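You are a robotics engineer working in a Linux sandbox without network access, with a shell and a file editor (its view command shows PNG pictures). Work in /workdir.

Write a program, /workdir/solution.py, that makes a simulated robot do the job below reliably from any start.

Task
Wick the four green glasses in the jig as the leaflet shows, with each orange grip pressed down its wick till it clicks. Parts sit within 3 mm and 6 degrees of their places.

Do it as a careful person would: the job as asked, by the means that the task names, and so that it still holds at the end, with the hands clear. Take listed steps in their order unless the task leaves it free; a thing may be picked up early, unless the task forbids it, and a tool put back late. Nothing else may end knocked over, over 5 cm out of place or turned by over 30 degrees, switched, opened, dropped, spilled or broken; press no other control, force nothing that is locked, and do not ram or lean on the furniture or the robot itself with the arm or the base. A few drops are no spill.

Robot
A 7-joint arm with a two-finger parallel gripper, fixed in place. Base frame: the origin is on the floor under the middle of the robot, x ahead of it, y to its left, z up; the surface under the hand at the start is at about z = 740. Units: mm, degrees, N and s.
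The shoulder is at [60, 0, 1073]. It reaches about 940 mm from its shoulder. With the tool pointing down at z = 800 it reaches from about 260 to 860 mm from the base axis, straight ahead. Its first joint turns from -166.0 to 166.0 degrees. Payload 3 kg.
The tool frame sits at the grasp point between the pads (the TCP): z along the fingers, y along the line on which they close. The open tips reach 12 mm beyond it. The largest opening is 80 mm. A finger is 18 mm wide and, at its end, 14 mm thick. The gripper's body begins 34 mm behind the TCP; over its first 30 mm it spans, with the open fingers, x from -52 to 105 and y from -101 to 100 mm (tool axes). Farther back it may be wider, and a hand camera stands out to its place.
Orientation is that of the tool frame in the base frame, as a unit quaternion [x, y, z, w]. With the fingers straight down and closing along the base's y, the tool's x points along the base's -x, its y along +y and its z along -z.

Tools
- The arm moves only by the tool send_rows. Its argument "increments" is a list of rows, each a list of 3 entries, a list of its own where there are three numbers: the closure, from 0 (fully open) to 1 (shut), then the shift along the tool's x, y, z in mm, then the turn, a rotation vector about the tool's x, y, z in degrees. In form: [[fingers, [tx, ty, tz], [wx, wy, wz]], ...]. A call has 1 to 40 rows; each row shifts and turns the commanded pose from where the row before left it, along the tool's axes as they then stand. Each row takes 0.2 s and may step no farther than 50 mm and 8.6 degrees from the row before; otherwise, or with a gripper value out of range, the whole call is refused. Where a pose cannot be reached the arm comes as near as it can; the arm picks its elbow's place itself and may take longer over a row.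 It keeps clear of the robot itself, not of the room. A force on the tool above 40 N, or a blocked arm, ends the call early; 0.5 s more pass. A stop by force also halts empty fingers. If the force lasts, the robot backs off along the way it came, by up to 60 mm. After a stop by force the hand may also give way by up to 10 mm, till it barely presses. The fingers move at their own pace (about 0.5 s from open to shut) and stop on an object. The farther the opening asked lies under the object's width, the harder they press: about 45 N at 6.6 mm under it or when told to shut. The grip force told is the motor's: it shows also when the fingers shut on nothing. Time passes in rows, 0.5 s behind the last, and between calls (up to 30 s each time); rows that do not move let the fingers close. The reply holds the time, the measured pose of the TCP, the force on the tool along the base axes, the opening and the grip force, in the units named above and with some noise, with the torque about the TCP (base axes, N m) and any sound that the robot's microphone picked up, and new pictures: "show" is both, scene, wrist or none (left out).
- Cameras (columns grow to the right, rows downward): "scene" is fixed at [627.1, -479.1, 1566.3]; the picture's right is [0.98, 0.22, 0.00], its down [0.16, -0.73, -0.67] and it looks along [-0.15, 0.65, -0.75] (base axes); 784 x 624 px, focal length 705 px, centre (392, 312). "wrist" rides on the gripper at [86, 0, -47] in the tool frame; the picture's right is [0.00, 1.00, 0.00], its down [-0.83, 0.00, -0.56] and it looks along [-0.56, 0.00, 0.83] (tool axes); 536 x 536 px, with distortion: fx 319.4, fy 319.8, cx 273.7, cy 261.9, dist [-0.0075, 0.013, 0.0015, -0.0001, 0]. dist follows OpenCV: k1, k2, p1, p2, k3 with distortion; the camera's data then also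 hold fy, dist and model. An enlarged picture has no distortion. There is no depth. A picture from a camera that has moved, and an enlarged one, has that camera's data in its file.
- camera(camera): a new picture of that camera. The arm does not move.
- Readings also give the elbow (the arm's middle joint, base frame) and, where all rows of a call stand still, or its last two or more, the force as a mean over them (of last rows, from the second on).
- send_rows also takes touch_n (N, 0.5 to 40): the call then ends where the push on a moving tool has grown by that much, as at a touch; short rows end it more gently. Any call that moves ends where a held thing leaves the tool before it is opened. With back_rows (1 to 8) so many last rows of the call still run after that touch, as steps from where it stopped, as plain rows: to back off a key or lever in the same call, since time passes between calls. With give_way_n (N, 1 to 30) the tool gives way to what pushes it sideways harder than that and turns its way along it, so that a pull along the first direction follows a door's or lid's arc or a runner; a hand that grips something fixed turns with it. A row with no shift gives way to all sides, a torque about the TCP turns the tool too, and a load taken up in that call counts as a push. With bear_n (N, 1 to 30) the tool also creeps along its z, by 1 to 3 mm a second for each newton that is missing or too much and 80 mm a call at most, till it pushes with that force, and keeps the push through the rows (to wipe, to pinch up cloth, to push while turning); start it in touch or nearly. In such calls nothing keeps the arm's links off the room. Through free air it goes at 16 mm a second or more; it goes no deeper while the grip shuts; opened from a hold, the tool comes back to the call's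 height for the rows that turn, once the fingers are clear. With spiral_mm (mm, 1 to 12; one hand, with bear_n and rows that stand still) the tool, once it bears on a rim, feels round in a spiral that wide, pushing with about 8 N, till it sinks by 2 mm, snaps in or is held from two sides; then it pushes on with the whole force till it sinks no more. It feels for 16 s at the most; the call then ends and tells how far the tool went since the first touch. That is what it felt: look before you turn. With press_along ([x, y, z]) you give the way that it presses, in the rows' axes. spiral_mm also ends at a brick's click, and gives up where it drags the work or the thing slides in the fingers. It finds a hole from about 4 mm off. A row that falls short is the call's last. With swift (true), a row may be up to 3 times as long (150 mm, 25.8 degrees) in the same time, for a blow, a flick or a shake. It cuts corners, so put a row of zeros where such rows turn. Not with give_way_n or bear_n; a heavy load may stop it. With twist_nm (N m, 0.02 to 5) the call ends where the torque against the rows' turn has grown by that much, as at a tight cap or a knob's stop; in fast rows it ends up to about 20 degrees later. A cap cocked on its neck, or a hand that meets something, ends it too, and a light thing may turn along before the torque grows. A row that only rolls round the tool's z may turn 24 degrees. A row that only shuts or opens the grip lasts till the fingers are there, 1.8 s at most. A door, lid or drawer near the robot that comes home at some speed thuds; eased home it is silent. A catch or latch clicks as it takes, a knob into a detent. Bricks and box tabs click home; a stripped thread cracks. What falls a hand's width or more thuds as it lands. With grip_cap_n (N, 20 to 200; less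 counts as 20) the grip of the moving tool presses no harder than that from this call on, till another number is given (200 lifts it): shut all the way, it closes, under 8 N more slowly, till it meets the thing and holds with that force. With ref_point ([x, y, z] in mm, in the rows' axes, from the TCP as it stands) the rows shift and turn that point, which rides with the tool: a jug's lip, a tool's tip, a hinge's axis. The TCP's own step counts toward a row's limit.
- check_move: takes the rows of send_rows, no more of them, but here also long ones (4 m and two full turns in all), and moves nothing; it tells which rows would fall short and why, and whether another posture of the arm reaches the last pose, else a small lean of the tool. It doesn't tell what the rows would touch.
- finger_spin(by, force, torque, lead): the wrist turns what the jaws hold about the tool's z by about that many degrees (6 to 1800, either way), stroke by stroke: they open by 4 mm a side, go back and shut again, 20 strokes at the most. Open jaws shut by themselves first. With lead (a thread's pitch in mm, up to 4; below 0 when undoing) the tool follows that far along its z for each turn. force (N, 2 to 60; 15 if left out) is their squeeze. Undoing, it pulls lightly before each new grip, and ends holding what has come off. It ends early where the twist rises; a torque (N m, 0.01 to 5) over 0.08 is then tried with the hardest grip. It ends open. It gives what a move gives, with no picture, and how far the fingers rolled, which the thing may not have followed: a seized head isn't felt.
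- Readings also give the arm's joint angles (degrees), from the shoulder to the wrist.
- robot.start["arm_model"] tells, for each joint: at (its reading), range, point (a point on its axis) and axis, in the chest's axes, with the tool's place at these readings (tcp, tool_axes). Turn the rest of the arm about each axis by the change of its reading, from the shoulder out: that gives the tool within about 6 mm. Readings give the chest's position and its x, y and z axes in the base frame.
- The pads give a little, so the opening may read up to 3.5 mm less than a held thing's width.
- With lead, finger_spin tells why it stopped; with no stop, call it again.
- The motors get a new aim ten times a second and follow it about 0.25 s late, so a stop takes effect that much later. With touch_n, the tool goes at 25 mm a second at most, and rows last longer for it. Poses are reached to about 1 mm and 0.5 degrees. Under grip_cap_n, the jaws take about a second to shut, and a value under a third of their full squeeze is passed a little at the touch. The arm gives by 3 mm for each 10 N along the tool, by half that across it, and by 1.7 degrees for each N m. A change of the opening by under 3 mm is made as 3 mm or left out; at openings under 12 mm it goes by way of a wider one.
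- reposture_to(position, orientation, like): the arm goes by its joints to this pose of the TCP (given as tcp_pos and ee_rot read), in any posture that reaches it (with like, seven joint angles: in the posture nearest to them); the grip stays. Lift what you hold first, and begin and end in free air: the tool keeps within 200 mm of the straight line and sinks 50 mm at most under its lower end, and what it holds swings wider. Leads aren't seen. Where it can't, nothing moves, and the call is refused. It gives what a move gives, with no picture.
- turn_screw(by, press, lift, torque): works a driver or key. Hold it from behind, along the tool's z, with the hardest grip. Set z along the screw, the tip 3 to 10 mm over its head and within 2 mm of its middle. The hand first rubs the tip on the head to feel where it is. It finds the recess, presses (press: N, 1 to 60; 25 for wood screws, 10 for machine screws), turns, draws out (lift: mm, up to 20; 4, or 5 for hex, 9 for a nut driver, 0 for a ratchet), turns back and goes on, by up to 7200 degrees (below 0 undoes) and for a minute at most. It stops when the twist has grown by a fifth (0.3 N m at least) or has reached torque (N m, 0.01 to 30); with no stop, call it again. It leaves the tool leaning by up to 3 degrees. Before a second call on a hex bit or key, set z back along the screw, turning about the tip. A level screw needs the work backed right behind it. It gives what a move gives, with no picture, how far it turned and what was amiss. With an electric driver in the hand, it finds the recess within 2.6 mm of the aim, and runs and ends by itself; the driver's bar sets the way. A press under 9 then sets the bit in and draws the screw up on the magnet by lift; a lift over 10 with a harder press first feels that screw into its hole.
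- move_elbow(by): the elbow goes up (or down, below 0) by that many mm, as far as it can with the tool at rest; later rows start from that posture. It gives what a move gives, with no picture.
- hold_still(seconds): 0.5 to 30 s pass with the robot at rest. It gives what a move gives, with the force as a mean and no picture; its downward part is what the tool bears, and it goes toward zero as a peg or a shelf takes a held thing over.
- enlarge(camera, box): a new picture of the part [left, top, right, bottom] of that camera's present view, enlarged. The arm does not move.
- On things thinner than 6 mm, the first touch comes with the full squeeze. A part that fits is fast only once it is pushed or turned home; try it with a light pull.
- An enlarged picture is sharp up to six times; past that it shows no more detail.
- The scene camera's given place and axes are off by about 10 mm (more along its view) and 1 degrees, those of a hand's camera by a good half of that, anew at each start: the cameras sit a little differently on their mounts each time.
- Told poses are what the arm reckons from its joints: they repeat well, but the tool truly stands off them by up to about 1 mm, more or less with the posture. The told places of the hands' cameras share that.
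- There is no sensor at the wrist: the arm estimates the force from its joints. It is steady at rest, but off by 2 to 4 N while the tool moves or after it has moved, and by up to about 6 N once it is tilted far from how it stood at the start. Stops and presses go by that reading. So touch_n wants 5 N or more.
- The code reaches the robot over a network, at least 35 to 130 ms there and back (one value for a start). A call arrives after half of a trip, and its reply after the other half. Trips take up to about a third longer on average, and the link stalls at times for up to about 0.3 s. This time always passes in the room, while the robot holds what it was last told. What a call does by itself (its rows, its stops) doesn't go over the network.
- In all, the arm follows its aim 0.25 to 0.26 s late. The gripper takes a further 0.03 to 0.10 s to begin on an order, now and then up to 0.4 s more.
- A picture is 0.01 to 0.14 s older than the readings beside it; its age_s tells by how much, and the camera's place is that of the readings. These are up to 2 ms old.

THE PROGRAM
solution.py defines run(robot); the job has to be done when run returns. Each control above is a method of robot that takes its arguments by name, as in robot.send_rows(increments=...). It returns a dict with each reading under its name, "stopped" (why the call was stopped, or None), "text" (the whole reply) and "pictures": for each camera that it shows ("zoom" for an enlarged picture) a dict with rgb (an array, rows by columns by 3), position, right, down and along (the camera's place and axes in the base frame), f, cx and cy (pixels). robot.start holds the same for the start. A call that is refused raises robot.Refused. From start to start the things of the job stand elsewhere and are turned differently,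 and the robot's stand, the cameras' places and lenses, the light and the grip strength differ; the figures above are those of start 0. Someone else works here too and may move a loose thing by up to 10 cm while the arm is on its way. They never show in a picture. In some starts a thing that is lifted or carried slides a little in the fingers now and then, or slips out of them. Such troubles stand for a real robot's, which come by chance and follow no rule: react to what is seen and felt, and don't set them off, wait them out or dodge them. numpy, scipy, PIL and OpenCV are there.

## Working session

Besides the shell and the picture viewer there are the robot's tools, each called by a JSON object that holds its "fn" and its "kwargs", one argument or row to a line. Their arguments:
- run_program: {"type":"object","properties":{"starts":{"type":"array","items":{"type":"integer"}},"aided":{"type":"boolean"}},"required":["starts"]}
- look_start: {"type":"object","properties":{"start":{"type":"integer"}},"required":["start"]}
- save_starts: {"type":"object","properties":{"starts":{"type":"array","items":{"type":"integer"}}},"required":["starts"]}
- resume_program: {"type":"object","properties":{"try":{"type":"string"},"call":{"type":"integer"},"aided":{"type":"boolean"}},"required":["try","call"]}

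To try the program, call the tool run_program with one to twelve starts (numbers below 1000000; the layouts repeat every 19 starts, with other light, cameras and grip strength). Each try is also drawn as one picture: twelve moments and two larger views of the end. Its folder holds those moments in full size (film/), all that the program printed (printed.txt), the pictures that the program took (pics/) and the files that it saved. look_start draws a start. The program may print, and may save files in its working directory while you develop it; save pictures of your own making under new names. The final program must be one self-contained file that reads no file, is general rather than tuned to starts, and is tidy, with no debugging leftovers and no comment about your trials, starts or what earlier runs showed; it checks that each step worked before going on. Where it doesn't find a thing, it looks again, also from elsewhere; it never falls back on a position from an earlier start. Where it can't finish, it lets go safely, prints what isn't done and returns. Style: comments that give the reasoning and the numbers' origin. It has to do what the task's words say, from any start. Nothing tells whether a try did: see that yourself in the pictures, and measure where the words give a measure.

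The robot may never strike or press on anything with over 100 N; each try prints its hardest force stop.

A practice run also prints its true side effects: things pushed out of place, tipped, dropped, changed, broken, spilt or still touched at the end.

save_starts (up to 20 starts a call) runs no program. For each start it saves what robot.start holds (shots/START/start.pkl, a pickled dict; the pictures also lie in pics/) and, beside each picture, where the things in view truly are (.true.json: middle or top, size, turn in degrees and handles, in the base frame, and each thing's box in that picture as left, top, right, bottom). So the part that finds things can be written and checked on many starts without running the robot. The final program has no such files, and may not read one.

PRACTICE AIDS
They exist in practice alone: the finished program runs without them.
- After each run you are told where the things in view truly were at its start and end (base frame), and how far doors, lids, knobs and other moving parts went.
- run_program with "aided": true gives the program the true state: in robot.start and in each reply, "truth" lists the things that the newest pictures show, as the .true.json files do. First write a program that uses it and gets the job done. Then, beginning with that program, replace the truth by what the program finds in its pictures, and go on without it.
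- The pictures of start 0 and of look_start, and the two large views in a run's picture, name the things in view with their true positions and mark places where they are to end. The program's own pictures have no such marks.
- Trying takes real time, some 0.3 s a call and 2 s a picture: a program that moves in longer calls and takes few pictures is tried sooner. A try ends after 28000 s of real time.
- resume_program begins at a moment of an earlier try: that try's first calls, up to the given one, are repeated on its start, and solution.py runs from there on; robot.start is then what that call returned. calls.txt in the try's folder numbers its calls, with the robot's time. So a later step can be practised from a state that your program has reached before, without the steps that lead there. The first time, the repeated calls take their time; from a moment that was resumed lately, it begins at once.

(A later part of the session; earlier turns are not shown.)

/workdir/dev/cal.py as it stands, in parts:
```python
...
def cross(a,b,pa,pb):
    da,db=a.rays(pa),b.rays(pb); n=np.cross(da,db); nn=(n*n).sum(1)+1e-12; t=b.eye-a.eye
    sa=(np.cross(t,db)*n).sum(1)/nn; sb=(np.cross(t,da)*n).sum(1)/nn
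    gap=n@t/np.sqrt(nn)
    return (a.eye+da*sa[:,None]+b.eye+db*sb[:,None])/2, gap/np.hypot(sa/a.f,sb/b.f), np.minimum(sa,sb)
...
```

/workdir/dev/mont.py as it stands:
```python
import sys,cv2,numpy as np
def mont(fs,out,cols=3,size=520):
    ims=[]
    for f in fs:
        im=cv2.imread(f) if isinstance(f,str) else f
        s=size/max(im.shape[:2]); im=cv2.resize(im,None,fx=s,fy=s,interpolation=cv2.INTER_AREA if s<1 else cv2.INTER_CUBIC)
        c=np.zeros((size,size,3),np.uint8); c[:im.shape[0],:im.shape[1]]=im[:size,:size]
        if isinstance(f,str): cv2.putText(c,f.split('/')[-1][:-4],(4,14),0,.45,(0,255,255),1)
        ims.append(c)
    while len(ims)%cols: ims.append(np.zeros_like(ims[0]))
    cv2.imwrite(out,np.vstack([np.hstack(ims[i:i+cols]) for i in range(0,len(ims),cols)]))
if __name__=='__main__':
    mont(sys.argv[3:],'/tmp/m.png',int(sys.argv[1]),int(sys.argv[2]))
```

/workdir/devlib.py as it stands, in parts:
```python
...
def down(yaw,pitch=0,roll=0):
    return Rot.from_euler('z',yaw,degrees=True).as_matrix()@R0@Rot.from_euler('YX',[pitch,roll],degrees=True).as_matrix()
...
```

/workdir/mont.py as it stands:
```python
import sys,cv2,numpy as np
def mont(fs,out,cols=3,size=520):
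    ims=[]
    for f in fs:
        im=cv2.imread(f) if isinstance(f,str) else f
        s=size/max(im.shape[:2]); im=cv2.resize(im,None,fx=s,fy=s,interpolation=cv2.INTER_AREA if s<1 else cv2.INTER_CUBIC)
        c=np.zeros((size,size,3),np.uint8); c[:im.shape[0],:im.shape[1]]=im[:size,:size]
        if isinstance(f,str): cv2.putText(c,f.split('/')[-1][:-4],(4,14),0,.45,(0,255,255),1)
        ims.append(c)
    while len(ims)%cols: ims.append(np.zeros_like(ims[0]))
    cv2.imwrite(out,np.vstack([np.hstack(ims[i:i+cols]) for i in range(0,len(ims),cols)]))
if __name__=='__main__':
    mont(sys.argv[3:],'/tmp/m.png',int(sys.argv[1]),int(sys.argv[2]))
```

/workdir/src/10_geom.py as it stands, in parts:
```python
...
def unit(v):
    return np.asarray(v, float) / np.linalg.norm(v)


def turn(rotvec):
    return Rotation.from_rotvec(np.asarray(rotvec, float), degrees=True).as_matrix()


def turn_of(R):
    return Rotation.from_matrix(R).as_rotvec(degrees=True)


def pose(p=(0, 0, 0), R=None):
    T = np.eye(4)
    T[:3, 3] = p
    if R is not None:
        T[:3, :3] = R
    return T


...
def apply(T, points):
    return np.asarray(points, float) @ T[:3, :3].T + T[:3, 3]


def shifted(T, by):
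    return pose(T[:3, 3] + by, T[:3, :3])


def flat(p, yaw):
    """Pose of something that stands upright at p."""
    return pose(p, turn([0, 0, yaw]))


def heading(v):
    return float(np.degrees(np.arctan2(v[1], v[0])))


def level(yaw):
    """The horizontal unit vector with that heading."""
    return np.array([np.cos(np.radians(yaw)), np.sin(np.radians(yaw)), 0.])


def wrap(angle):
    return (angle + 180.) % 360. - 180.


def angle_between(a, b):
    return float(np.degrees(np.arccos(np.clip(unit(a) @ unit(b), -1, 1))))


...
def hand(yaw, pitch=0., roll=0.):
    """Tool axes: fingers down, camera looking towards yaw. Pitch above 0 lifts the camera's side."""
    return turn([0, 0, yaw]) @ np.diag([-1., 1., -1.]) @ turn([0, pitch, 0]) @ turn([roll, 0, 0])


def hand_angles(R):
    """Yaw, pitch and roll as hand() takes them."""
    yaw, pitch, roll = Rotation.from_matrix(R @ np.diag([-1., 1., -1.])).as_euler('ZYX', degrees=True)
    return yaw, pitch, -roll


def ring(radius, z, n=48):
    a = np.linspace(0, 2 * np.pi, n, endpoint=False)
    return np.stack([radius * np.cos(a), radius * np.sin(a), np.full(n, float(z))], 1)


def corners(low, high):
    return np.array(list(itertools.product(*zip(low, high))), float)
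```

View /tmp/m.png

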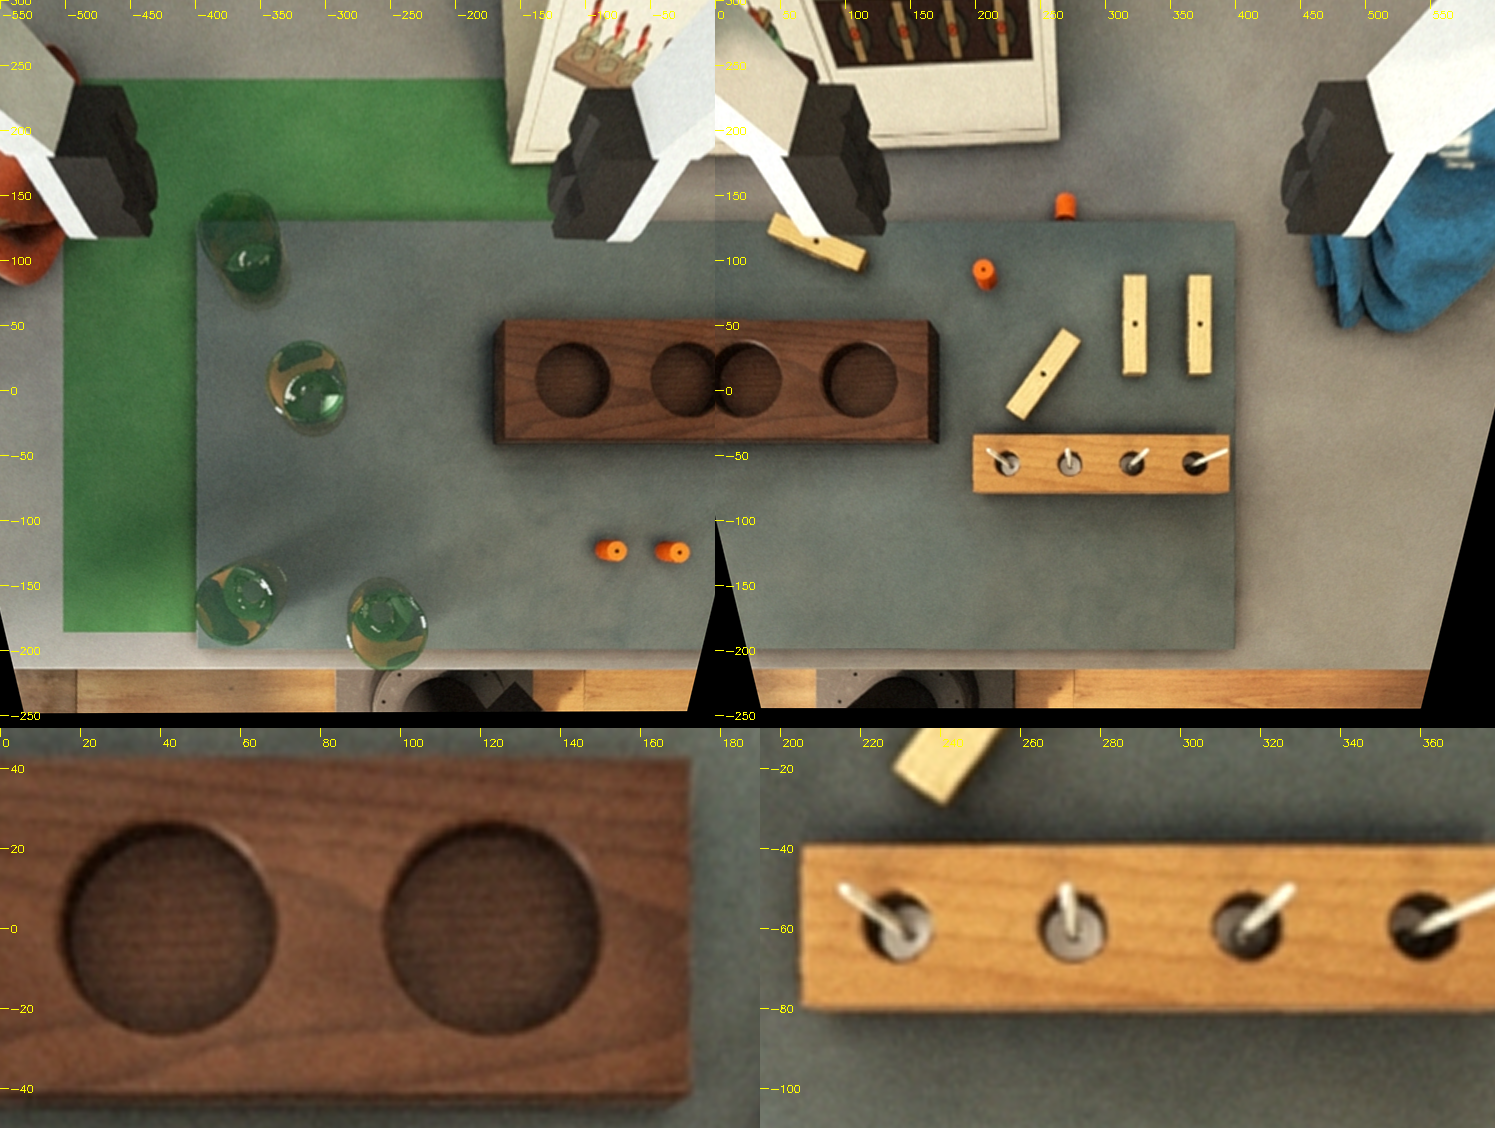

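```bash
cd /workdir; cat > src/15_shapes.py <<'EOF'
# ---------------------------------------------------------------- the kit and the hand
# Sizes in mm, measured on the kit. A thing's origin is the middle of its underside, z is its up.

def ramp(x, zero, one):
    return np.clip((x - zero) / (one - zero), 0, 1)


def drum(radius, low, high):
    return np.vstack([ring(radius, low), ring(radius, high)])


def block(length, width, low, high):
    return corners((-length / 2, -width / 2, low), (length / 2, width / 2, high))


class Kind:
    """A sort of thing: its convex pieces, and how much a pixel's tones look like it (0 to 1)."""

    def __init__(self, name, size, pieces, looks, holes=()):
        self.name, self.size, self.pieces, self.looks, self.holes = name, size, pieces, looks, holes
        self.round = size[0] == size[1]
        self.middle = np.array([0, 0, size[2] / 2])
        self.skin = np.vstack([skin_of(piece) for piece in pieces])


def skin_of(piece, gap=3.5):
    """Points on the surface of a block or drum, for clearance checks."""
    low, high = piece.min(0), piece.max(0)
    gap = max(gap, (high - low).max() / 70)
    axes = [np.linspace(a, b, int(np.ceil((b - a) / gap)) + 1) for a, b in zip(low, high)]
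    grid = np.stack(np.meshgrid(*axes, indexing='ij'), -1).reshape(-1, 3)
    if len(piece) == 8:
        return grid[((grid == low) | (grid == high)).any(1)]
    lids = grid[((grid[:, 2] == low[2]) | (grid[:, 2] == high[2])) & (np.hypot(grid[:, 0], grid[:, 1]) < high[0])]
    return np.vstack([lids] + [ring(high[0], z, max(6, int(7 * high[0] / gap))) for z in axes[2]])


POCKETS = 82. * np.array([-1.5, -.5, .5, 1.5])      # along the jig
POCKET_FLOOR = 12.                                  # above the jig's underside
STAND_HOLES = 44. * np.array([-1.5, -.5, .5, 1.5])
STAND_FLOOR = 6.
GLASS_FLOOR = 5.                                    # where the wick's tab rests
BAR_STEP = 4.                                       # the step under a bar that drops into the glass

# Tones are natural logs against the grey board: red = R/G, blue = B/G, light = G. The limits lie
# about half way between each material and its neighbours (red, blue, light):
# jig .5 -.3 -.3; stand .35 -.5 .5; bar .13 -.3 .8; grip .65 -1.3 .3; table .13 0 .4; mat -.4 0 .3.
BOARD = Kind('board', (800, 330, 12), [block(800, 330, 11.9, 12)],
             lambda red, blue, light: ramp(abs(red + .02), .14, .05) * ramp(light, .9, .6))
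JIG = Kind('jig', (345, 85, 28), [block(345, 85, 2, 28)],
           lambda red, blue, light: ramp(red, .15, .35) * ramp(light, .7, .3) * ramp(blue, -.9, -.6),
           [(np.array([x, 0, 28.]), 27., 1) for x in POCKETS])
STAND = Kind('stand', (180, 42, 32), [block(180, 42, 0, 32)],
             lambda red, blue, light: ramp(red, .1, .25) * ramp(blue, -.15, -.35) * ramp(light, -.7, -.3),
             [(np.array([x, 0, 32.]), 8.7, 1) for x in STAND_HOLES])
# Glass takes red away from whatever lies behind it, so only its change across an edge has a meaning.
GLASS = Kind('glass', (52, 52, 62), [drum(26, 0, 62)],
             lambda red, blue, light: -(light + red) / .15)
WICK = Kind('wick', (15, 15, 95), [drum(1.5, 2, 92), drum(7.5, 0, 1.5), drum(.7, 92, 95)],
            lambda red, blue, light: (light + blue) / .25)
BAR = Kind('bar', (72, 16, 14), [block(72, 16, BAR_STEP, 14), block(44, 16, 0, BAR_STEP)],
           lambda red, blue, light: ramp(blue, -.04, -.18) * ramp(red, -.08, 0) * ramp(red, .4, .27)
           * ramp(light, -.3, .1),
           [(np.array([0, 0, 14.]), 2., 1)])
GRIP = Kind('grip', (15, 15, 16), [drum(7.5, 0, 16)],
            lambda red, blue, light: ramp(red - blue, .6, 1.4),
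            [(np.array([0, 0, 16.]), 1.7, 1)])

TIP = 12.      # the fingertips' reach beyond the TCP
OPEN = 80.     # the widest opening


def finger_boxes(opening):
    """Low and high corners in the tool's axes: each finger's pad, slanting neck and root."""
    half = opening / 2
    one = np.array([[(-9, half, -6), (9, half + 14, TIP)],
                    [(-10, half, -15), (10, half + 20, -6)],
                    [(-11, half, -34), (11, half + 26, -15)]], float)
    other = one * [1, -1, 1]
    other[:, :, 1] = other[:, ::-1, 1]
    return np.vstack([one, other])


# The rest of the hand, measured in the scene camera: palm, housing, the box on its back,
# the camera and its stalk, the flange with its handle, the wrist.
BODY_BOXES = np.array([[(-21, -103, -60), (21, 103, -34)],
                       [(-28, -103, -118), (28, 103, -60)],
                       [(-56, -18, -85), (-20, 18, -45)],
                       [(73, -15, -88), (112, 15, -49)],
                       [(20, -8, -104), (80, 8, -66)],
                       [(-50, -105, -160), (50, 105, -110)],
                       [(-60, -60, -300), (60, 60, -160)]], float)
EOF
cat > src/20_view.py <<'EOF'
# ---------------------------------------------------------------- pictures

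class View:
    """An enlarged (so undistorted) hand-camera picture and the place it was taken from."""

    def __init__(self, picture, eye, opening):
        self.rgb, self.eye_unit, self.opening = picture['rgb'], eye, opening
        self.f = float(picture['f'])
        # The told centre counts from the picture's corner; arrays count from the first pixel's middle.
        self.centre = np.array([picture['cx'], picture['cy']], float) - .5
        self.told = camera_pose(picture)
        self.tool = self.told @ inv(eye.told_mount)
        self.update()

    def update(self):
        """Take over the camera's latest calibration."""
        self.pose = self.told @ self.eye_unit.fix
        self.eye = self.pose[:3, 3]
        self.smooth = cv2.GaussianBlur(self.rgb.astype(np.float32), (0, 0), .8)
        log = np.log(self.smooth + 4) - np.log(self.eye_unit.grey + 4).astype(np.float32)
        self.tones = (log[..., 0] - log[..., 1], log[..., 2] - log[..., 1], log[..., 1])
        self.maps = {}

    def likeness(self, kind):
        if kind not in self.maps:
            self.maps[kind] = kind.looks(*self.tones).astype(np.float32)
        return self.maps[kind]

    def scale(self, points):
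        """Millimetres per pixel at these points."""
        return np.maximum((np.asarray(points, float) - self.eye) @ self.pose[:3, 2], 1.) / self.f

    def pixels(self, points):
        c = (np.asarray(points, float) - self.eye) @ self.pose[:3, :3]
        return self.centre + self.f * c[..., :2] / np.maximum(c[..., 2:], 1.)

    def rays(self, pixels):
        d = (np.asarray(pixels, float) - self.centre) / self.f
        return np.concatenate([d, np.ones_like(d[..., :1])], -1) @ self.pose[:3, :3].T

    def sees(self, points, blockers=(), border=2.):
        """Which points lie in the picture, hidden neither by the fingers nor by a blocker's box."""
        points = np.asarray(points, float)
        px = self.pixels(points)
        seen = ((px >= border) & (px <= np.array(self.rgb.shape[1::-1]) - 1 - border)).all(-1)
        fingers = finger_boxes(self.opening) + np.array([[-1.], [1.]]) * .7
        for T, boxes in [(self.tool, np.vstack([fingers, BODY_BOXES[:1]]))] + list(blockers):
            back = inv(T)
            start, way = apply(back, self.eye), (points[seen] - self.eye) @ T[:3, :3]
            way[way == 0] = 1e-9
            free = np.ones(len(way), bool)
            for low, high in boxes:
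                a, b = (low - start) / way, (high - start) / way
                enter, leave = np.minimum(a, b).max(-1), np.maximum(a, b).min(-1)
                free &= ~((enter < leave) & (enter < 1) & (leave > 0))
            seen[seen] = free
        return seen


def camera_pose(picture):
    u, _, vt = np.linalg.svd(np.array([picture['right'], picture['down'], picture['along']], float).T)
    return pose(picture['position'], u @ vt)


def sample(image, pixels):
    pixels = np.asarray(pixels, np.float32)
    return cv2.remap(image, pixels[..., 0], pixels[..., 1], cv2.INTER_LINEAR, borderMode=cv2.BORDER_REPLICATE)


def calibrate(views):
    """How the hand camera truly sits against its told place, and the scene points that tell it.

    Rays to the same detail from two poses have to meet. The unknowns are the mount's six errors and,
    held near zero, each view's own six (the arm's reckoning: about 0.3 mm and 0.04 degrees).
    """
    sift = cv2.SIFT_create(1500, contrastThreshold=.015)
    found = []
    for view in views:
        keys, marks = sift.detectAndCompute(cv2.cvtColor(view.rgb, cv2.COLOR_RGB2GRAY), None)
        # OpenCV's SIFT reports places a quarter of a pixel too far right and down.
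        d = (np.array([key.pt for key in keys]).reshape(-1, 2) - .25 - view.centre) / view.f
        found.append((np.column_stack([d, np.ones(len(d))]), marks))
    rows = []
    for i, j in itertools.combinations(range(len(views)), 2):
        if min(len(found[i][0]), len(found[j][0])) > 2:
            rows += [(i, j, *found[i][0][a.queryIdx], *found[j][0][a.trainIdx])
                     for a, b in cv2.BFMatcher().knnMatch(found[i][1], found[j][1], k=2)
                     if a.distance < .7 * b.distance]
    pairs = np.array(rows).reshape(-1, 8)
    told = np.array([view.told for view in views])
    spread = np.array([8.] * 3 + [.8] * 3 + ([.3] * 3 + [.04] * 3) * len(views))

    def meet(x, pairs):
        x = x.reshape(-1, 6)
        errors = np.tile(np.eye(4), (len(x), 1, 1))
        errors[:, :3, :3], errors[:, :3, 3] = turn(x[:, 3:]), x[:, :3]
        cameras = told @ errors[0] @ errors[1:]
        A, B = cameras[pairs[:, 0].astype(int)], cameras[pairs[:, 1].astype(int)]
        a = np.einsum('nij,nj->ni', A[:, :3, :3], pairs[:, 2:5])
        b = np.einsum('nij,nj->ni', B[:, :3, :3], pairs[:, 5:8])
        base, normal = B[:, :3, 3] - A[:, :3, 3], np.cross(a, b)
        square = (normal ** 2).sum(1) + 1e-12
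        far_a = (np.cross(base, b) * normal).sum(1) / square
        far_b = (np.cross(base, a) * normal).sum(1) / square
        miss = (normal * base).sum(1) / np.sqrt(square) * views[0].f / (np.hypot(far_a, far_b) + 1e-6)
        return miss, np.minimum(far_a, far_b), A[:, :3, 3] + a * far_a[:, None]

    x, good = np.zeros(len(spread)), pairs
    for limit, usual in ((18, 2.), (2, .3), (1, .25)):          # pixels
        miss, far, _ = meet(x, pairs)
        good = pairs[(abs(miss) < limit) & (far > 120) & (far < 2000)]
        if len(good) < 150:
            return None

        def cost(x):
            e = meet(x, good)[0] / usual
            return np.concatenate([np.sign(e) * np.sqrt(np.log1p(e * e)), x / spread])
        x = least_squares(cost, x, x_scale=spread, max_nfev=15).x
    miss, _, points = meet(x, good)
    return pose(x[:3], turn(x[3:6])), points[abs(miss) < .5]
EOF
cat > src/25_fit.py <<'EOF'
# ---------------------------------------------------------------- fitting a thing's outline to pictures

def outline(kind, T, view, count=90):
    """Points on the silhouette and on the holes' rims: place, outward direction in the picture, is a hole."""
    hulls = []
    for piece in kind.pieces:
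        world = apply(T, piece)
        px = view.pixels(world)
        order = cv2.convexHull(px.astype(np.float32), returnPoints=False)[:, 0]
        hulls.append((world[order], px[order]))
    sides = [np.roll(px, -1, 0) - px for _, px in hulls]
    lengths = [np.linalg.norm(side, axis=1) + 1e-9 for side in sides]
    normals = [np.stack([side[:, 1], -side[:, 0]], 1) / n[:, None] for side, n in zip(sides, lengths)]
    gap = max(sum(n.sum() for n in lengths) / count, 1.5)
    points, outward = [], []
    for k, (world, px) in enumerate(hulls):
        ends = np.cumsum(lengths[k])
        at = np.arange(gap / 2, ends[-1], gap)
        i = np.searchsorted(ends, at)
        share = 1 - (ends[i] - at) / lengths[k][i]
        p = world[i] + (np.roll(world, -1, 0) - world)[i] * share[:, None]
        free = np.ones(len(p), bool)
        for m, (_, other) in enumerate(hulls):
            if m != k:
                beyond = (view.pixels(p) + normals[k][i])[:, None] - other
                free &= (beyond * normals[m]).sum(-1).max(1) > 0
        points.append(p[free])
        outward.append(normals[k][i][free])
    solid = sum(map(len, points))
    for centre, radius, side in kind.holes:
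        facing = side * T[:3, 2] @ unit(view.eye - apply(T, centre))
        if facing > .25 and radius / view.scale(apply(T, centre)) > 4:
            p = apply(T, centre + ring(radius, 0, 20))
            px = view.pixels(p)
            along = np.roll(px, -1, 0) - np.roll(px, 1, 0)
            n = np.stack([along[:, 1], -along[:, 0]], 1) / np.linalg.norm(along, axis=1)[:, None]
            points.append(p)
            outward.append(n * np.sign((n * (px - px.mean(0))).sum(1))[:, None])
    points = np.vstack(points)
    return points, np.vstack(outward), np.arange(len(points)) >= solid


def find_edges(kind, view, px, outward, hole, reach):
    """Along each outward line, the offset (pixels) of the likeliest edge and the trust in it (0 to 1).

    The thing's colours choose the edge; the plain colour step places it, since that has no bias.
    """
    step = max(reach / 14, .7)
    half = int(np.ceil(reach / step)) + 3
    offsets = np.arange(-half, half + 1) * step
    line = px[:, None] + outward[:, None] * offsets[:, None]
    aside = outward[:, None, ::-1] * [1, -1] * max(step / 2, 1.)
    colour = sum(sample(view.smooth, line + k * aside) for k in (-1, 0, 1)) / 3
    like = sum(sample(view.likeness(kind), line + k * aside) for k in (-1, 0, 1)) / 3
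    like[hole] = -np.log(colour[hole].sum(-1) + 12) / .3          # holes are darker than their rims
    sense = np.clip(like[:, :-6] - like[:, 6:], 0, 1)
    change = np.linalg.norm(colour[:, 2:] - colour[:, :-2], axis=-1)
    before, here, after = change[:, 1:-3], change[:, 2:-2], change[:, 3:-1]
    trust = sense * ramp(here / (colour[:, 3:-3].mean(-1) + 30), .015, .08) * ((here >= before) & (here > after))
    score = trust * here ** .3 * np.exp(-.7 * (offsets[3:-3] / reach) ** 2)
    best = np.arange(len(px)), score.argmax(1)
    bend = np.minimum(before[best] - 2 * here[best] + after[best], -1e-6)
    fine = np.clip((before[best] - after[best]) / (2 * bend), -.5, .5)
    return offsets[3:-3][best[1]] + fine * step, trust[best]


class Fit:
    """A pose and the share of the visible outline that has an edge where the pose puts it."""

    def __init__(self, T, support, shares, seen):
        self.T, self.support, self.shares, self.seen = T, support, shares, seen


def fit(kind, guess, views, reach, spread, blockers=(), axes=np.eye(3), only=None):
    """Move a thing from the guess until its outline lies on the edges in all views.

    reach is how far (mm) an edge is looked for at first; spread is how far the guess may be off in shift
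    (mm) and turn (degrees) along the given axes; only picks the usable outline points by their own place.
    """
    x, spread = np.zeros(6), np.asarray(spread, float)
    pivot = apply(guess, kind.middle)

    def moved(x):
        R = turn(axes @ x[3:])
        return pose(pivot + axes @ x[:3] - R @ pivot, R) @ guess

    def measure(T, view, reach):
        p, outward, hole = outline(kind, T, view)
        use = view.sees(p, blockers)
        if only is not None:
            use &= only(apply(inv(T), p))
        if use.sum() < 6:
            return None
        p, outward, hole = p[use], outward[use], hole[use]
        scale = view.scale(p)
        offset, trust = find_edges(kind, view, view.pixels(p), outward, hole, max(reach / scale.mean(), 3))
        # An edge is good to a pixel, and the camera's place to 0.2 mm.
        return p, outward, offset * scale, trust, np.hypot(scale, .2), use.mean()

    reaches = [reach] + [r for r in reach * .7 ** np.arange(12) if r > .7] + [.7, .7]
    for r in reaches:
        T = moved(x)
        rows, gaps, weights, limits = [], [], [], []
        for view in views:
            m = measure(T, view, r)
            if m is None:
                continue
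            p, outward, gap, trust, grain, _ = m
            ray = (p - view.eye) @ view.pose[:3, :3]
            n = np.column_stack([outward, -(outward * ray[:, :2]).sum(1) / ray[:, 2]]) @ view.pose[:3, :3].T
            lever = np.cross(p - apply(T, kind.middle), n) * np.pi / 180
            rows.append(np.hstack([n @ axes, lever @ axes]))
            gaps.append(gap)
            # Neighbouring edge points err alike, so about every fourth counts.
            weights.append(trust / np.maximum(grain, r / 8) ** 2 / 4)
            limits.append(np.maximum(grain, r / 3))
        if not rows:
            return Fit(guess, 0., [0.] * len(views), 0.)
        J, gap, weight, limit = np.vstack(rows), *map(np.concatenate, (gaps, weights, limits))
        dx = np.zeros(6)
        for _ in range(4):
            w = weight / (1 + ((gap - J @ dx) / limit) ** 2) ** 2
            dx = np.linalg.solve((J.T * w) @ J + np.diag(spread ** -2), (J.T * w) @ gap - x / spread ** 2)
        x = x + dx
    T = moved(x)
    shares, seen = [], []
    for view in views:
        m = measure(T, view, .7)
        shares.append(0. if m is None else float((ramp(m[3], .1, .4) * ramp(abs(m[2]) / m[4], 2.5, 1.2)).mean()))
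        seen.append(0. if m is None else m[5])
    return Fit(T, float(np.dot(shares, seen) / max(sum(seen), 1e-6)), shares, float(sum(seen)))


class Chart:
    """A grid laid level over the work, on which views are combined as if seen from straight above."""

    def __init__(self, frame, low, high, cell):
        self.frame, self.cell = frame, cell
        x, y = np.meshgrid(np.arange(low[0], high[0], cell), np.arange(low[1], high[1], cell))
        self.points = apply(frame, np.stack([x, y, np.zeros_like(x)], -1))

    def gather(self, views, image_of, z, blockers=()):
        """The mean over the views that see each cell at height z, and whether any does."""
        points = self.points.copy()
        points[..., 2] = z
        total, count = np.zeros(points.shape[:2], np.float32), np.zeros(points.shape[:2], np.float32)
        for view in views:
            seen = view.sees(points, blockers)
            total += sample(image_of(view), view.pixels(points)) * seen
            count += seen
        return total / np.maximum(count, 1), count > 0

    def match(self, values, seen, length, width, margin, round_=False):
        """For each cell: the best contrast of such a patch against the margin round it, and its heading."""
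        n = int((np.hypot(length, width) / 2 + margin * 1.5) / self.cell) + 2
        x, y = np.meshgrid(*[np.arange(-n, n + 1) * self.cell] * 2)
        seen = seen.astype(np.float32)
        best, angles = np.full(values.shape, -1., np.float32), np.zeros(values.shape)
        for angle in [0] if round_ else np.arange(0, 180, min(15., np.degrees(width / length) / 3, 1500 / length)):
            c, s, _ = level(angle)
            out = (np.hypot(x, y) - length / 2 if round_ else
                   np.maximum(abs(x * c + y * s) - length / 2, abs(y * c - x * s) - width / 2))
            means = []
            for area in (out < 0, (out > self.cell) & (out < self.cell + margin)):
                kernel = (area / area.sum()).astype(np.float32)
                share = cv2.filter2D(seen, -1, kernel, borderType=cv2.BORDER_CONSTANT)
                total = cv2.filter2D(values * seen, -1, kernel, borderType=cv2.BORDER_CONSTANT)
                means.append((total / np.maximum(share, .05), share))
            score = (means[0][0] - means[1][0]) * ramp(means[0][1], .2, .9) * ramp(means[1][1], .1, .4)
            angles[score > best] = angle + heading(self.frame[:3, 0])
            best = np.maximum(best, score)
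        return best, angles

    def peaks(self, score, angles, least, apart, most):
        """The best cells, at least so far apart: (place, heading, score)."""
        score, found = score.copy(), []
        while len(found) < most and score.max() > least:
            at = np.unravel_index(score.argmax(), score.shape)
            found.append((self.points[at].copy(), angles[at], float(score[at])))
            score[np.linalg.norm(self.points - self.points[at], axis=-1) < apart] = -1
        return found
EOF
cat > dev/base.py <<'EOF'
import sys,pickle,time,glob,os,json
sys.path.insert(0,'/workdir')
for f in sorted(glob.glob('/workdir/src/*.py')): exec(compile(open(f).read(),f,'exec'))
from mont import mont
np.set_printoptions(precision=2,suppress=True,linewidth=170)
class FakeEye:
    def __init__(s):
        st=pickle.load(open('/workdir/shots/2/start.pkl','rb'))
        s.told_mount=inv(pose(st['tcp_pos'],Rotation.from_quat(st['ee_rot']).as_matrix()))@camera_pose(st['pictures']['wrist'])
        s.fix=np.eye(4); s.grey=np.array([88.,88.,80.])
def load(d):
    eye=FakeEye(); V=[]; T={}
    for t,x in pickle.load(open(d+'/log.pkl','rb')):
        if 'zoom' in x.get('pictures',{}):
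            p=dict(x['pictures']['zoom']); p['rgb']=cv2.imdecode(p['rgb'],1); V.append(View(p,eye,80.))
            for q in x.get('truth',[]): T[(q['name'],tuple(q['centre']))]=q
    f=d+'/cal.pkl'
    if not os.path.exists(f): pickle.dump(calibrate(V),open(f,'wb'))
    eye.fix,P=pickle.load(open(f,'rb'))
    for v in V: v.update()
    return eye,V,list(T.values()),P
def draw(kind,T,v,size=300,pad=1.25,reach=.7,only=None):
    p,o,h=outline(kind,T,v); px=v.pixels(p); use=v.sees(p)
    off,tr=find_edges(kind,v,px,o,h,max(reach/v.scale(p).mean(),3))
    c=(px.max(0)+px.min(0))/2; half=max((px.max(0)-px.min(0)).max()/2*pad,12); s=size/2/half
    im=cv2.warpAffine(v.rgb[:,:,::-1].copy(),np.array([[s,0,size/2-s*c[0]],[0,s,size/2-s*c[1]]]),(size,size),flags=cv2.INTER_CUBIC)
    for q,n,a,t,u in zip(px,o,off,tr,use):
        f=lambda q:tuple(int(k) for k in ((q-c)*s+size/2)*16)
        cv2.circle(im,f(q),14,(255,0,255) if u else (128,128,128),-1,cv2.LINE_AA,4)
        if t>.25 and u: cv2.circle(im,f(q+n*a),10,(0,255,255),-1,cv2.LINE_AA,4)
    return im
EOF
cat > dev/t1.py <<'EOF'
exec(open('dev/base.py').read())
K={'wicking jig':JIG,'candle glass':GLASS,'centring bar':BAR,'wick grip':GRIP}
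ims=[];E={}
for d in sorted(glob.glob('runs/006_*')):
    t0=time.time(); eye,V,T,P=load(d); out=d[-2:]
    for t in T:
        if t['name'] not in K or t['tilt']: continue
        k=K[t['name']]; T0=flat(np.array(t['centre'])-k.middle,t['yaw'])
        f=fit(k,shifted(T0,[2,-2,1]),V[1:] if k is JIG else V[1:5],6,[5,5,5,.1,.1,5])
        e=f.T[:3,3]-T0[:3,3]; E.setdefault(k.name,[]).append([*e,f.support])
        if k is JIG: out+=f' jig {e} {f.support:.2f}'
        if d[-2:] in('21',) and len([1 for i in ims if i[0] is k])<3:
            v=V[1+int(np.argmax(f.shares[:4]))]; ims.append((k,draw(k,f.T,v)))
    print(out,'%.1fs'%(time.time()-t0))
for k,e in E.items(): e=np.array(e); print(k,e.mean(0),e.std(0),e.min(0),e.max(0))
mont([i[1] for i in ims],'/tmp/m.png',5,300)
EOF
python3 dev/t1.py
```

```text
20 jig [ 0.63  0.11 -0.96] 0.93 5.5s
21 jig [ 0.17  0.19 -1.37] 0.97 5.4s
22 jig [-0.3   0.41 -1.1 ] 0.89 5.0s
23 jig [ 0.11  0.13 -2.12] 0.96 5.1s
24 jig [-1.01  1.09 -2.63] 0.90 4.5s
25 jig [ 0.85 -1.6  -1.94] 0.94 4.2s
26 jig [-0.6   0.21 -1.95] 0.92 3.9s
27 jig [-1.06  0.49 -1.63] 0.96 4.0s
28 jig [-0.57  0.83 -3.05] 0.97 4.2s
29 jig [ 0.4  -0.27 -1.5 ] 0.93 4.7s
30 jig [-0.29 -0.66 -2.4 ] 0.96 5.4s
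32 jig [-0.14  0.82 -1.77] 0.95 5.6s
jig [-0.15  0.15 -1.87  0.94] [0.58 0.7  0.59 0.03] [-1.06 -1.6  -3.05  0.89] [ 0.85  1.09 -0.96  0.97]
glass [ 0.07  0.18 -0.62  0.82] [0.71 0.8  1.   0.17] [-1.26 -2.48 -4.03  0.35] [1.58 2.43 1.33 0.99]
bar [ 0.64  0.14 -0.03  0.8 ] [1.1  1.08 2.11 0.13] [-1.59 -2.5  -4.45  0.52] [3.51 2.19 8.23 1.  ]
grip [ 0.12  0.07 -0.87  0.95] [0.6  0.71 0.78 0.04] [-0.89 -1.7  -2.45  0.87] [1.2  1.43 0.8  1.  ]
```

View /tmp/m.png

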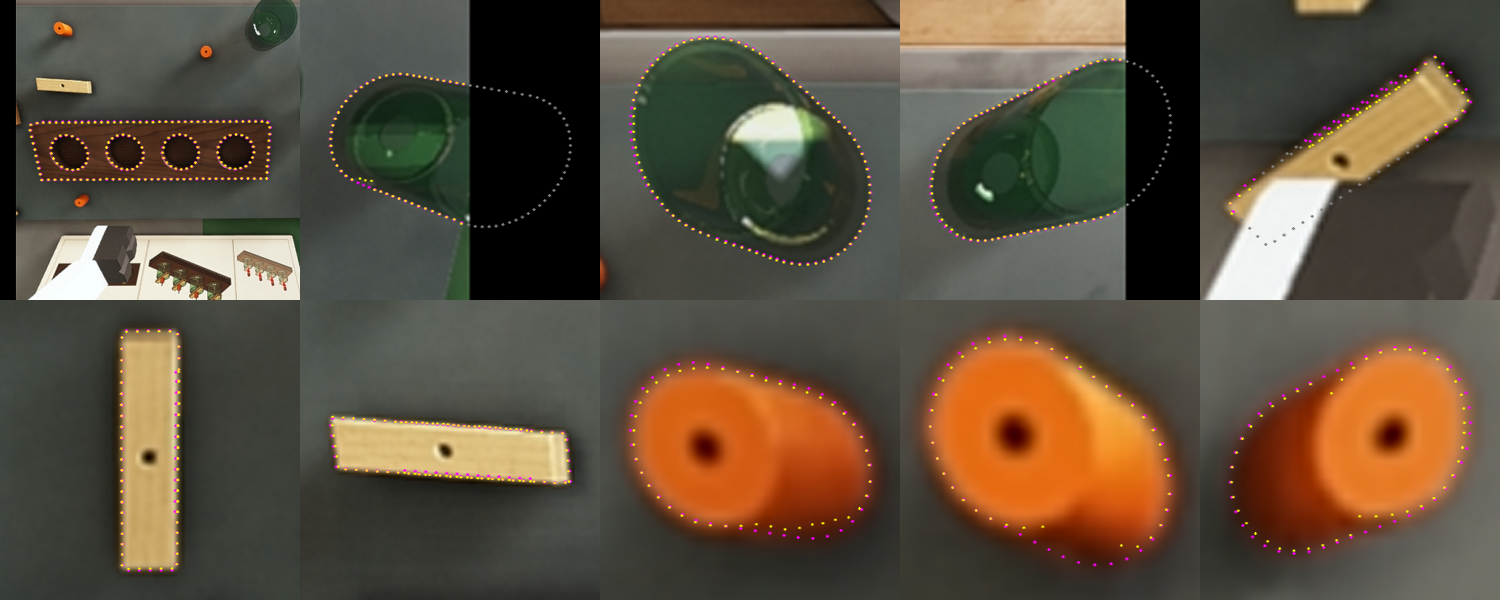

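```bash
cd /workdir; cat > src/30_arm.py <<'EOF'
# ---------------------------------------------------------------- arm and eye

class Trouble(Exception):
    """A step did not work out; the caller looks again and tries anew."""


class Arm:
    """Sends absolute poses through the robot's relative rows."""

    def __init__(self, robot):
        self.robot = robot
        self.note(robot.start)
        self.aim = self.tool.copy()          # what the robot is taken to be aiming at
        self.closure = float(np.clip(1 - self.width / OPEN, 0, 1))
        model = robot.start['arm_model']
        self.shoulder = np.add(robot.start['chest position'], model['point'][0])
        self.wrist_range = model['range'][6]

    def note(self, reply):
        self.reply, self.stopped = reply, reply['stopped']
        self.tool = pose(reply['tcp_pos'], Rotation.from_quat(reply['ee_rot']).as_matrix())
        self.width, self.force = reply['gripper_width'], np.array(reply['ft_force'], float)

    def bearing(self, p):
        return heading(np.asarray(p) - self.shoulder)

    def wound_yaw(self, T):
        """The tool's yaw, counted so that it passes through no stop of the last joint."""
        middle = self.bearing(T[:3, 3]) - np.mean(self.wrist_range)
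        return middle + wrap(hand_angles(T[:3, :3])[0] - middle)

    def reaches(self, T):
        """A quick test from the arm's build; check_move has the last word.

        The wrist joint lies 207 mm behind the TCP and 88 mm aside, and at most 719 mm from the shoulder.
        """
        z = T[:3, 2]
        to_shoulder = self.shoulder - (T[:3, 3] - 207 * z)
        along = to_shoulder @ z
        span = np.hypot(np.linalg.norm(to_shoulder - along * z) - 88, along)
        last_joint = self.bearing(T[:3, 3]) - self.wound_yaw(T)
        return 190 < span < 706 and self.wrist_range[0] + 14 < last_joint < self.wrist_range[1] - 14

    def between(self, A, B, step, turn_step=8., eased=False):
        """Poses from A (left out) to B, on a straight line and with the wrist wound the allowed way."""
        a, b = (np.array([self.wound_yaw(T), *hand_angles(T[:3, :3])[1:]]) for T in (A, B))
        sweep = abs(b - a)[0] + np.linalg.norm((b - a)[1:])
        n = max(int(np.ceil(max(np.linalg.norm(B[:3, 3] - A[:3, 3]) / step, sweep / turn_step))), 1)
        pace = np.array([.5] + [1.] * (n - 1) + [.5]) if eased and n > 1 else np.ones(n)
        return [pose(A[:3, 3] + s * (B[:3, 3] - A[:3, 3]), hand(*(a + s * (b - a))))
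                for s in np.cumsum(pace) / pace.sum()]

    def rows(self, start, poses):
        steps = [inv(A) @ B for A, B in zip([start] + poses, poses)]
        return [[self.closure, d[:3, 3].tolist(), turn_of(d[:3, :3]).tolist()] for d in steps]

    def follow(self, poses, **options):
        """Run through the poses; says whether the arm got through without a stop."""
        for k in range(0, len(poses), 40):
            part = poses[k:k + 40]
            self.note(self.robot.send_rows(increments=self.rows(self.aim, part), **options))
            self.aim = part[-1].copy()
            if self.stopped:
                self.aim = self.tool.copy()
                return False
        return True

    def move(self, *stops, step=45., still=1, **options):
        """Go straight from stop to stop, and learn from where the arm ends how its aim is off."""
        poses = []
        for A, B in zip((self.aim,) + stops, stops):
            poses += self.between(A, B, step, eased=True)
        if not self.follow(poses + poses[-1:] * still, **options):
            return False
        # Joint friction scatters the end by some 0.4 mm, so only a part of a small error is real.
        off = self.tool[:3, 3] - self.aim[:3, 3]
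        share = 1. if np.linalg.norm(off) > 2.5 else .4
        twist = turn_of(self.tool[:3, :3] @ self.aim[:3, :3].T)
        self.aim = pose(self.aim[:3, 3] + share * off, turn(share * twist) @ self.aim[:3, :3])
        return True

    def open_to(self, opening):
        self.closure = float(np.clip(1 - opening / OPEN, 0, 1))
        self.follow([self.aim.copy()])


class Eye:
    """The hand camera."""

    def __init__(self, robot, arm):
        self.robot, self.arm = robot, arm
        self.lens = robot.start['pictures']['wrist']
        self.told_mount = inv(arm.tool) @ camera_pose(self.lens)
        self.fix = np.eye(4)
        self.grey = np.array([88., 88., 80.])       # the board's usual colour, until it is measured

    @property
    def mount(self):
        return self.told_mount @ self.fix

    def look(self, points=None, margin=6.):
        """A picture of the whole view, or enlarged round the given points with a margin in mm."""
        size = np.array(self.lens['rgb'].shape[1::-1])
        side, low = size.min(), np.zeros(2)
        if points is not None:
            c = apply(inv(self.arm.tool @ self.mount), points)
            depth = np.maximum(c[:, 2:], 20.)
            px = np.array([self.lens['cx'], self.lens['cy']]) + self.lens['f'] * c[:, :2] / depth
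            # Past six times there is no more detail.
            side = int(np.clip(np.ptp(px, axis=0).max() + 2 * margin * self.lens['f'] / depth.min(), side / 6, side))
            low = np.clip((px.min(0) + px.max(0) - side) / 2, 0, size - side)
        box = [int(low[0]), int(low[1]), int(low[0]) + int(side), int(low[1]) + int(side)]
        view = View(self.robot.enlarge(camera='wrist', box=box)['pictures']['zoom'], self, self.arm.width)
        self.arm.tool = view.tool.copy()            # finer than the readings' rounded quaternion
        return view
EOF
cat > src/40_bench.py <<'EOF'
# ---------------------------------------------------------------- what stands where

TABLE_GUESS = 740.      # the task's figure; the pictures then give the true height


class Thing:
    def __init__(self, kind, T):
        self.kind, self.T = kind, T
        self.site = None          # the pocket it has been put at

    @property
    def middle(self):
        return apply(self.T, self.kind.middle)

    @property
    def tilt(self):
        return angle_between(self.T[:3, 2], UP)

    def corners(self):
        return apply(self.T, np.vstack(self.kind.pieces))

    def skin(self):
        return apply(self.T, self.kind.skin)

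    def covers(self, points, margin=0.):
        """Which points lie over or under this level block."""
        local = apply(inv(self.T), points)
        return (abs(local[..., :2]) < np.array(self.kind.size[:2]) / 2 + margin).all(-1)


def find_block(kind, views, chart, floor, z_spread):
    """The board, the jig or the stand: found on the chart by its colour and size, then fitted."""
    values, seen = chart.gather(views, lambda view: view.likeness(kind), floor + kind.size[2])
    score, angles = chart.match(values, seen, *kind.size[:2], margin=20)
    fits = [fit(kind, flat([*p[:2], floor], yaw), views, 12, [15, 15, z_spread, .05, .05, 4])
            for p, yaw, _ in chart.peaks(score, angles, .2, 40, 3)]
    best = max(fits, key=lambda f: f.support, default=None)
    return best if best is not None and best.support > .4 else None


def find_leaflet(points, views, board):
    """Points all over the leaflet's face. It is the one steep plane full of detail near the board."""
    table = board.T[2, 3]
    points = points[(points[:, 2] > table + 25) & board.covers(points, 250)]
    if len(points) < 30:
        return None
    best = np.zeros(len(points), bool)
    for a, b, c in points[np.random.default_rng(0).integers(len(points), size=(400, 3))]:
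        normal = np.cross(b - a, c - a)
        if np.linalg.norm(normal) > 100 and abs(unit(normal)[2]) < .8:
            near = abs((points - a) @ unit(normal)) < 2.5
            best = near if near.sum() > best.sum() else best
    if best.sum() < 25:
        return None
    centre = points[best].mean(0)
    along = unit(np.cross(np.linalg.svd(points[best] - centre, full_matrices=False)[2][2], UP))
    up = np.cross(np.linalg.svd(points[best] - centre, full_matrices=False)[2][2], along)
    up *= np.sign(up[2])
    foot = centre + up * (table - centre[2]) / up[2]
    # It is an A3 sheet. Its ends are where a strip along its white foot steps down to the table's tone.
    u = np.arange(-460., 461., 2.)
    strip = foot + u[:, None] * along + np.arange(6., 24., 4.)[:, None, None] * up
    total, count = np.zeros(len(u)), np.zeros(len(u))
    for view in views:
        seen = view.sees(strip)
        total += (sample(view.tones[2], view.pixels(strip)) * seen).sum(0)
        count += seen.sum(0)
    tone = np.interp(u, u[count > 0], total[count > 0] / count[count > 0])
    rise = ndimage.gaussian_filter1d(tone, 1.5, order=1)
    inside = (points[best] - foot) @ along
    allowed = (u[:-210] < np.percentile(inside, 2) + 5) & (u[210:] > np.percentile(inside, 98) - 5)
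    start = u[np.argmax(rise[:-210] - rise[210:] + allowed)]
    a, b = np.meshgrid(np.arange(start - 2, start + 424, 5.), np.arange(0., 305., 5.))
    return foot + a.reshape(-1, 1) * along + b.reshape(-1, 1) * up
EOF
cat > dev/t2.py <<'EOF'
exec(open('dev/base.py').read())
for d in sorted(glob.glob('runs/006_*')):
    eye,V,T,P=load(d); t0=time.time()
    j=[t for t in T if 'jig' in t['name']][0]; J=flat(j['centre'][:2]+[0],j['yaw'])
    fix=eye.fix; eye.fix=np.eye(4); V[0].update()
    c=V[0].eye+V[0].pose[:3,2]*420
    f=find_block(JIG,V[:1],Chart(flat(c,0),(-480,-480),(480,480),5),752,15)
    eye.fix=fix; V[0].update()
    S=lambda f:'None' if f is None else '%s %.1f %.2f'%(apply(inv(J),f.T[:3,3]).round(1),(heading(f.T[:3,0])+45+90)%180-90,f.support)
    ch=Chart(f.T,(-560,-340),(560,340),4)
    jig=find_block(JIG,V[1:],ch,752,10)
    b=find_block(BOARD,V[:5],ch,740,1); s=find_block(STAND,V[1:5],ch,752,3)
    L=apply(inv(J),find_leaflet(P,V,Thing(BOARD,b.T))); L=L[L[:,2]<741]
    print(d[-2:],S(f),'|',S(jig),'|',S(b),'|',S(s),'|',L[0,:2].round(),L[-1,:2].round(),'%.1fs'%(time.time()-t0))
EOF
python3 dev/t2.py
```

```text
20 [  0.7  -8.  737.6] -0.2 0.97 | [  0.4   0.5 751. ] -0.0 0.93 | [  1.  -34.  739.7] 0.1 0.74 | [295.1 -59.7 751.7] 0.2 0.87 | [-157.  177.] [268. 195.] 6.9s
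21 [  0.1  -0.2 737.9] 0.6 0.99 | [ -0.    0.2 750.6] 0.0 0.97 | [ -0.3 -35.  739.3] 0.0 0.78 | [295.3 -60.  751. ] 0.2 0.94 | [-237.  168.] [188. 164.] 6.6s
22 [ -7.    1.4 752.1] 0.2 0.89 | [ -0.5   0.1 750.9] -0.1 0.89 | [ -0.9 -34.3 739.9] 0.2 0.76 | [294.6 -59.7 750.5] 0.2 0.87 | [219. 187.] [-206.  203.] 6.9s
23 [ -2.    4.8 750.7] 0.2 0.84 | [ -0.    0.2 749.9] 0.0 0.96 | [  0.6 -34.7 738.8] 0.1 0.80 | [295.3 -60.  750.7] 0.3 0.90 | [-161.  157.] [262. 201.] 7.5s
24 [  0.5  -1.  750. ] -0.4 0.91 | [ -1.5   0.1 749.3] 0.0 0.90 | [ -1.2 -34.1 738.6] 0.1 0.82 | [293.4 -60.  750.4] 0.1 0.83 | [-190.  242.] [226. 156.] 7.3s
25 [ -2.4  -0.2 740.7] -0.1 0.88 | [  1.7  -0.5 750. ] -0.1 0.94 | [  2.1 -50.5 739.8] -0.1 0.55 | [296.7 -61.2 750.9] 0.2 0.85 | [-145.  172.] [280. 175.] 7.1s
26 [  4.8   1.4 752.3] -0.4 0.85 | [ -0.6  -0.3 750. ] 0.0 0.91 | [ -0.2 -50.4 739.7] 0.0 0.45 | [294.4 -60.5 751.1] -0.0 0.88 | [-164.  153.] [251. 247.] 5.5s
27 [ -6.7   3.5 738.6] -0.0 1.00 | [ -1.1  -0.4 750.4] 0.0 0.96 | [ -0.9 -35.3 739.1] 0.1 0.85 | [294.  -60.4 751. ] 0.4 0.92 | [-259.  195.] [166. 181.] 5.0s
28 [ -8.5  -2.8 742.3] 0.3 0.98 | [ -1.    0.2 748.9] 0.0 0.97 | [ -0.9 -34.6 737.9] 0.1 0.86 | [294.4 -59.9 749.3] 0.1 0.87 | [255. 145.] [-169.  167.] 4.9s
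29 [ -1.4   1.1 753.4] 0.2 0.84 | [  0.5   0.1 750.5] -0.0 0.93 | [  1.2 -34.5 739.3] 0.1 0.78 | [295.6 -60.  751.7] 0.3 0.85 | [240. 197.] [-185.  202.] 5.6s
30 [  0.1   0.8 755.1] -0.5 0.99 | [  0.3  -0.7 749.6] -0.0 0.96 | [  0.7 -35.3 738.9] 0.0 0.86 | [295.4 -61.3 750.7] 0.0 0.88 | [-141.  165.] [284. 172.] 5.9s
32 [  1.8   4.3 743.3] 0.6 0.98 | [ -0.7   0.5 750.2] 0.1 0.94 | [ -0.3 -34.1 738.8] 0.1 0.93 | [294.5 -59.5 751. ] 0.1 0.91 | [274. 198.] [-150.  158.] 6.8s
```

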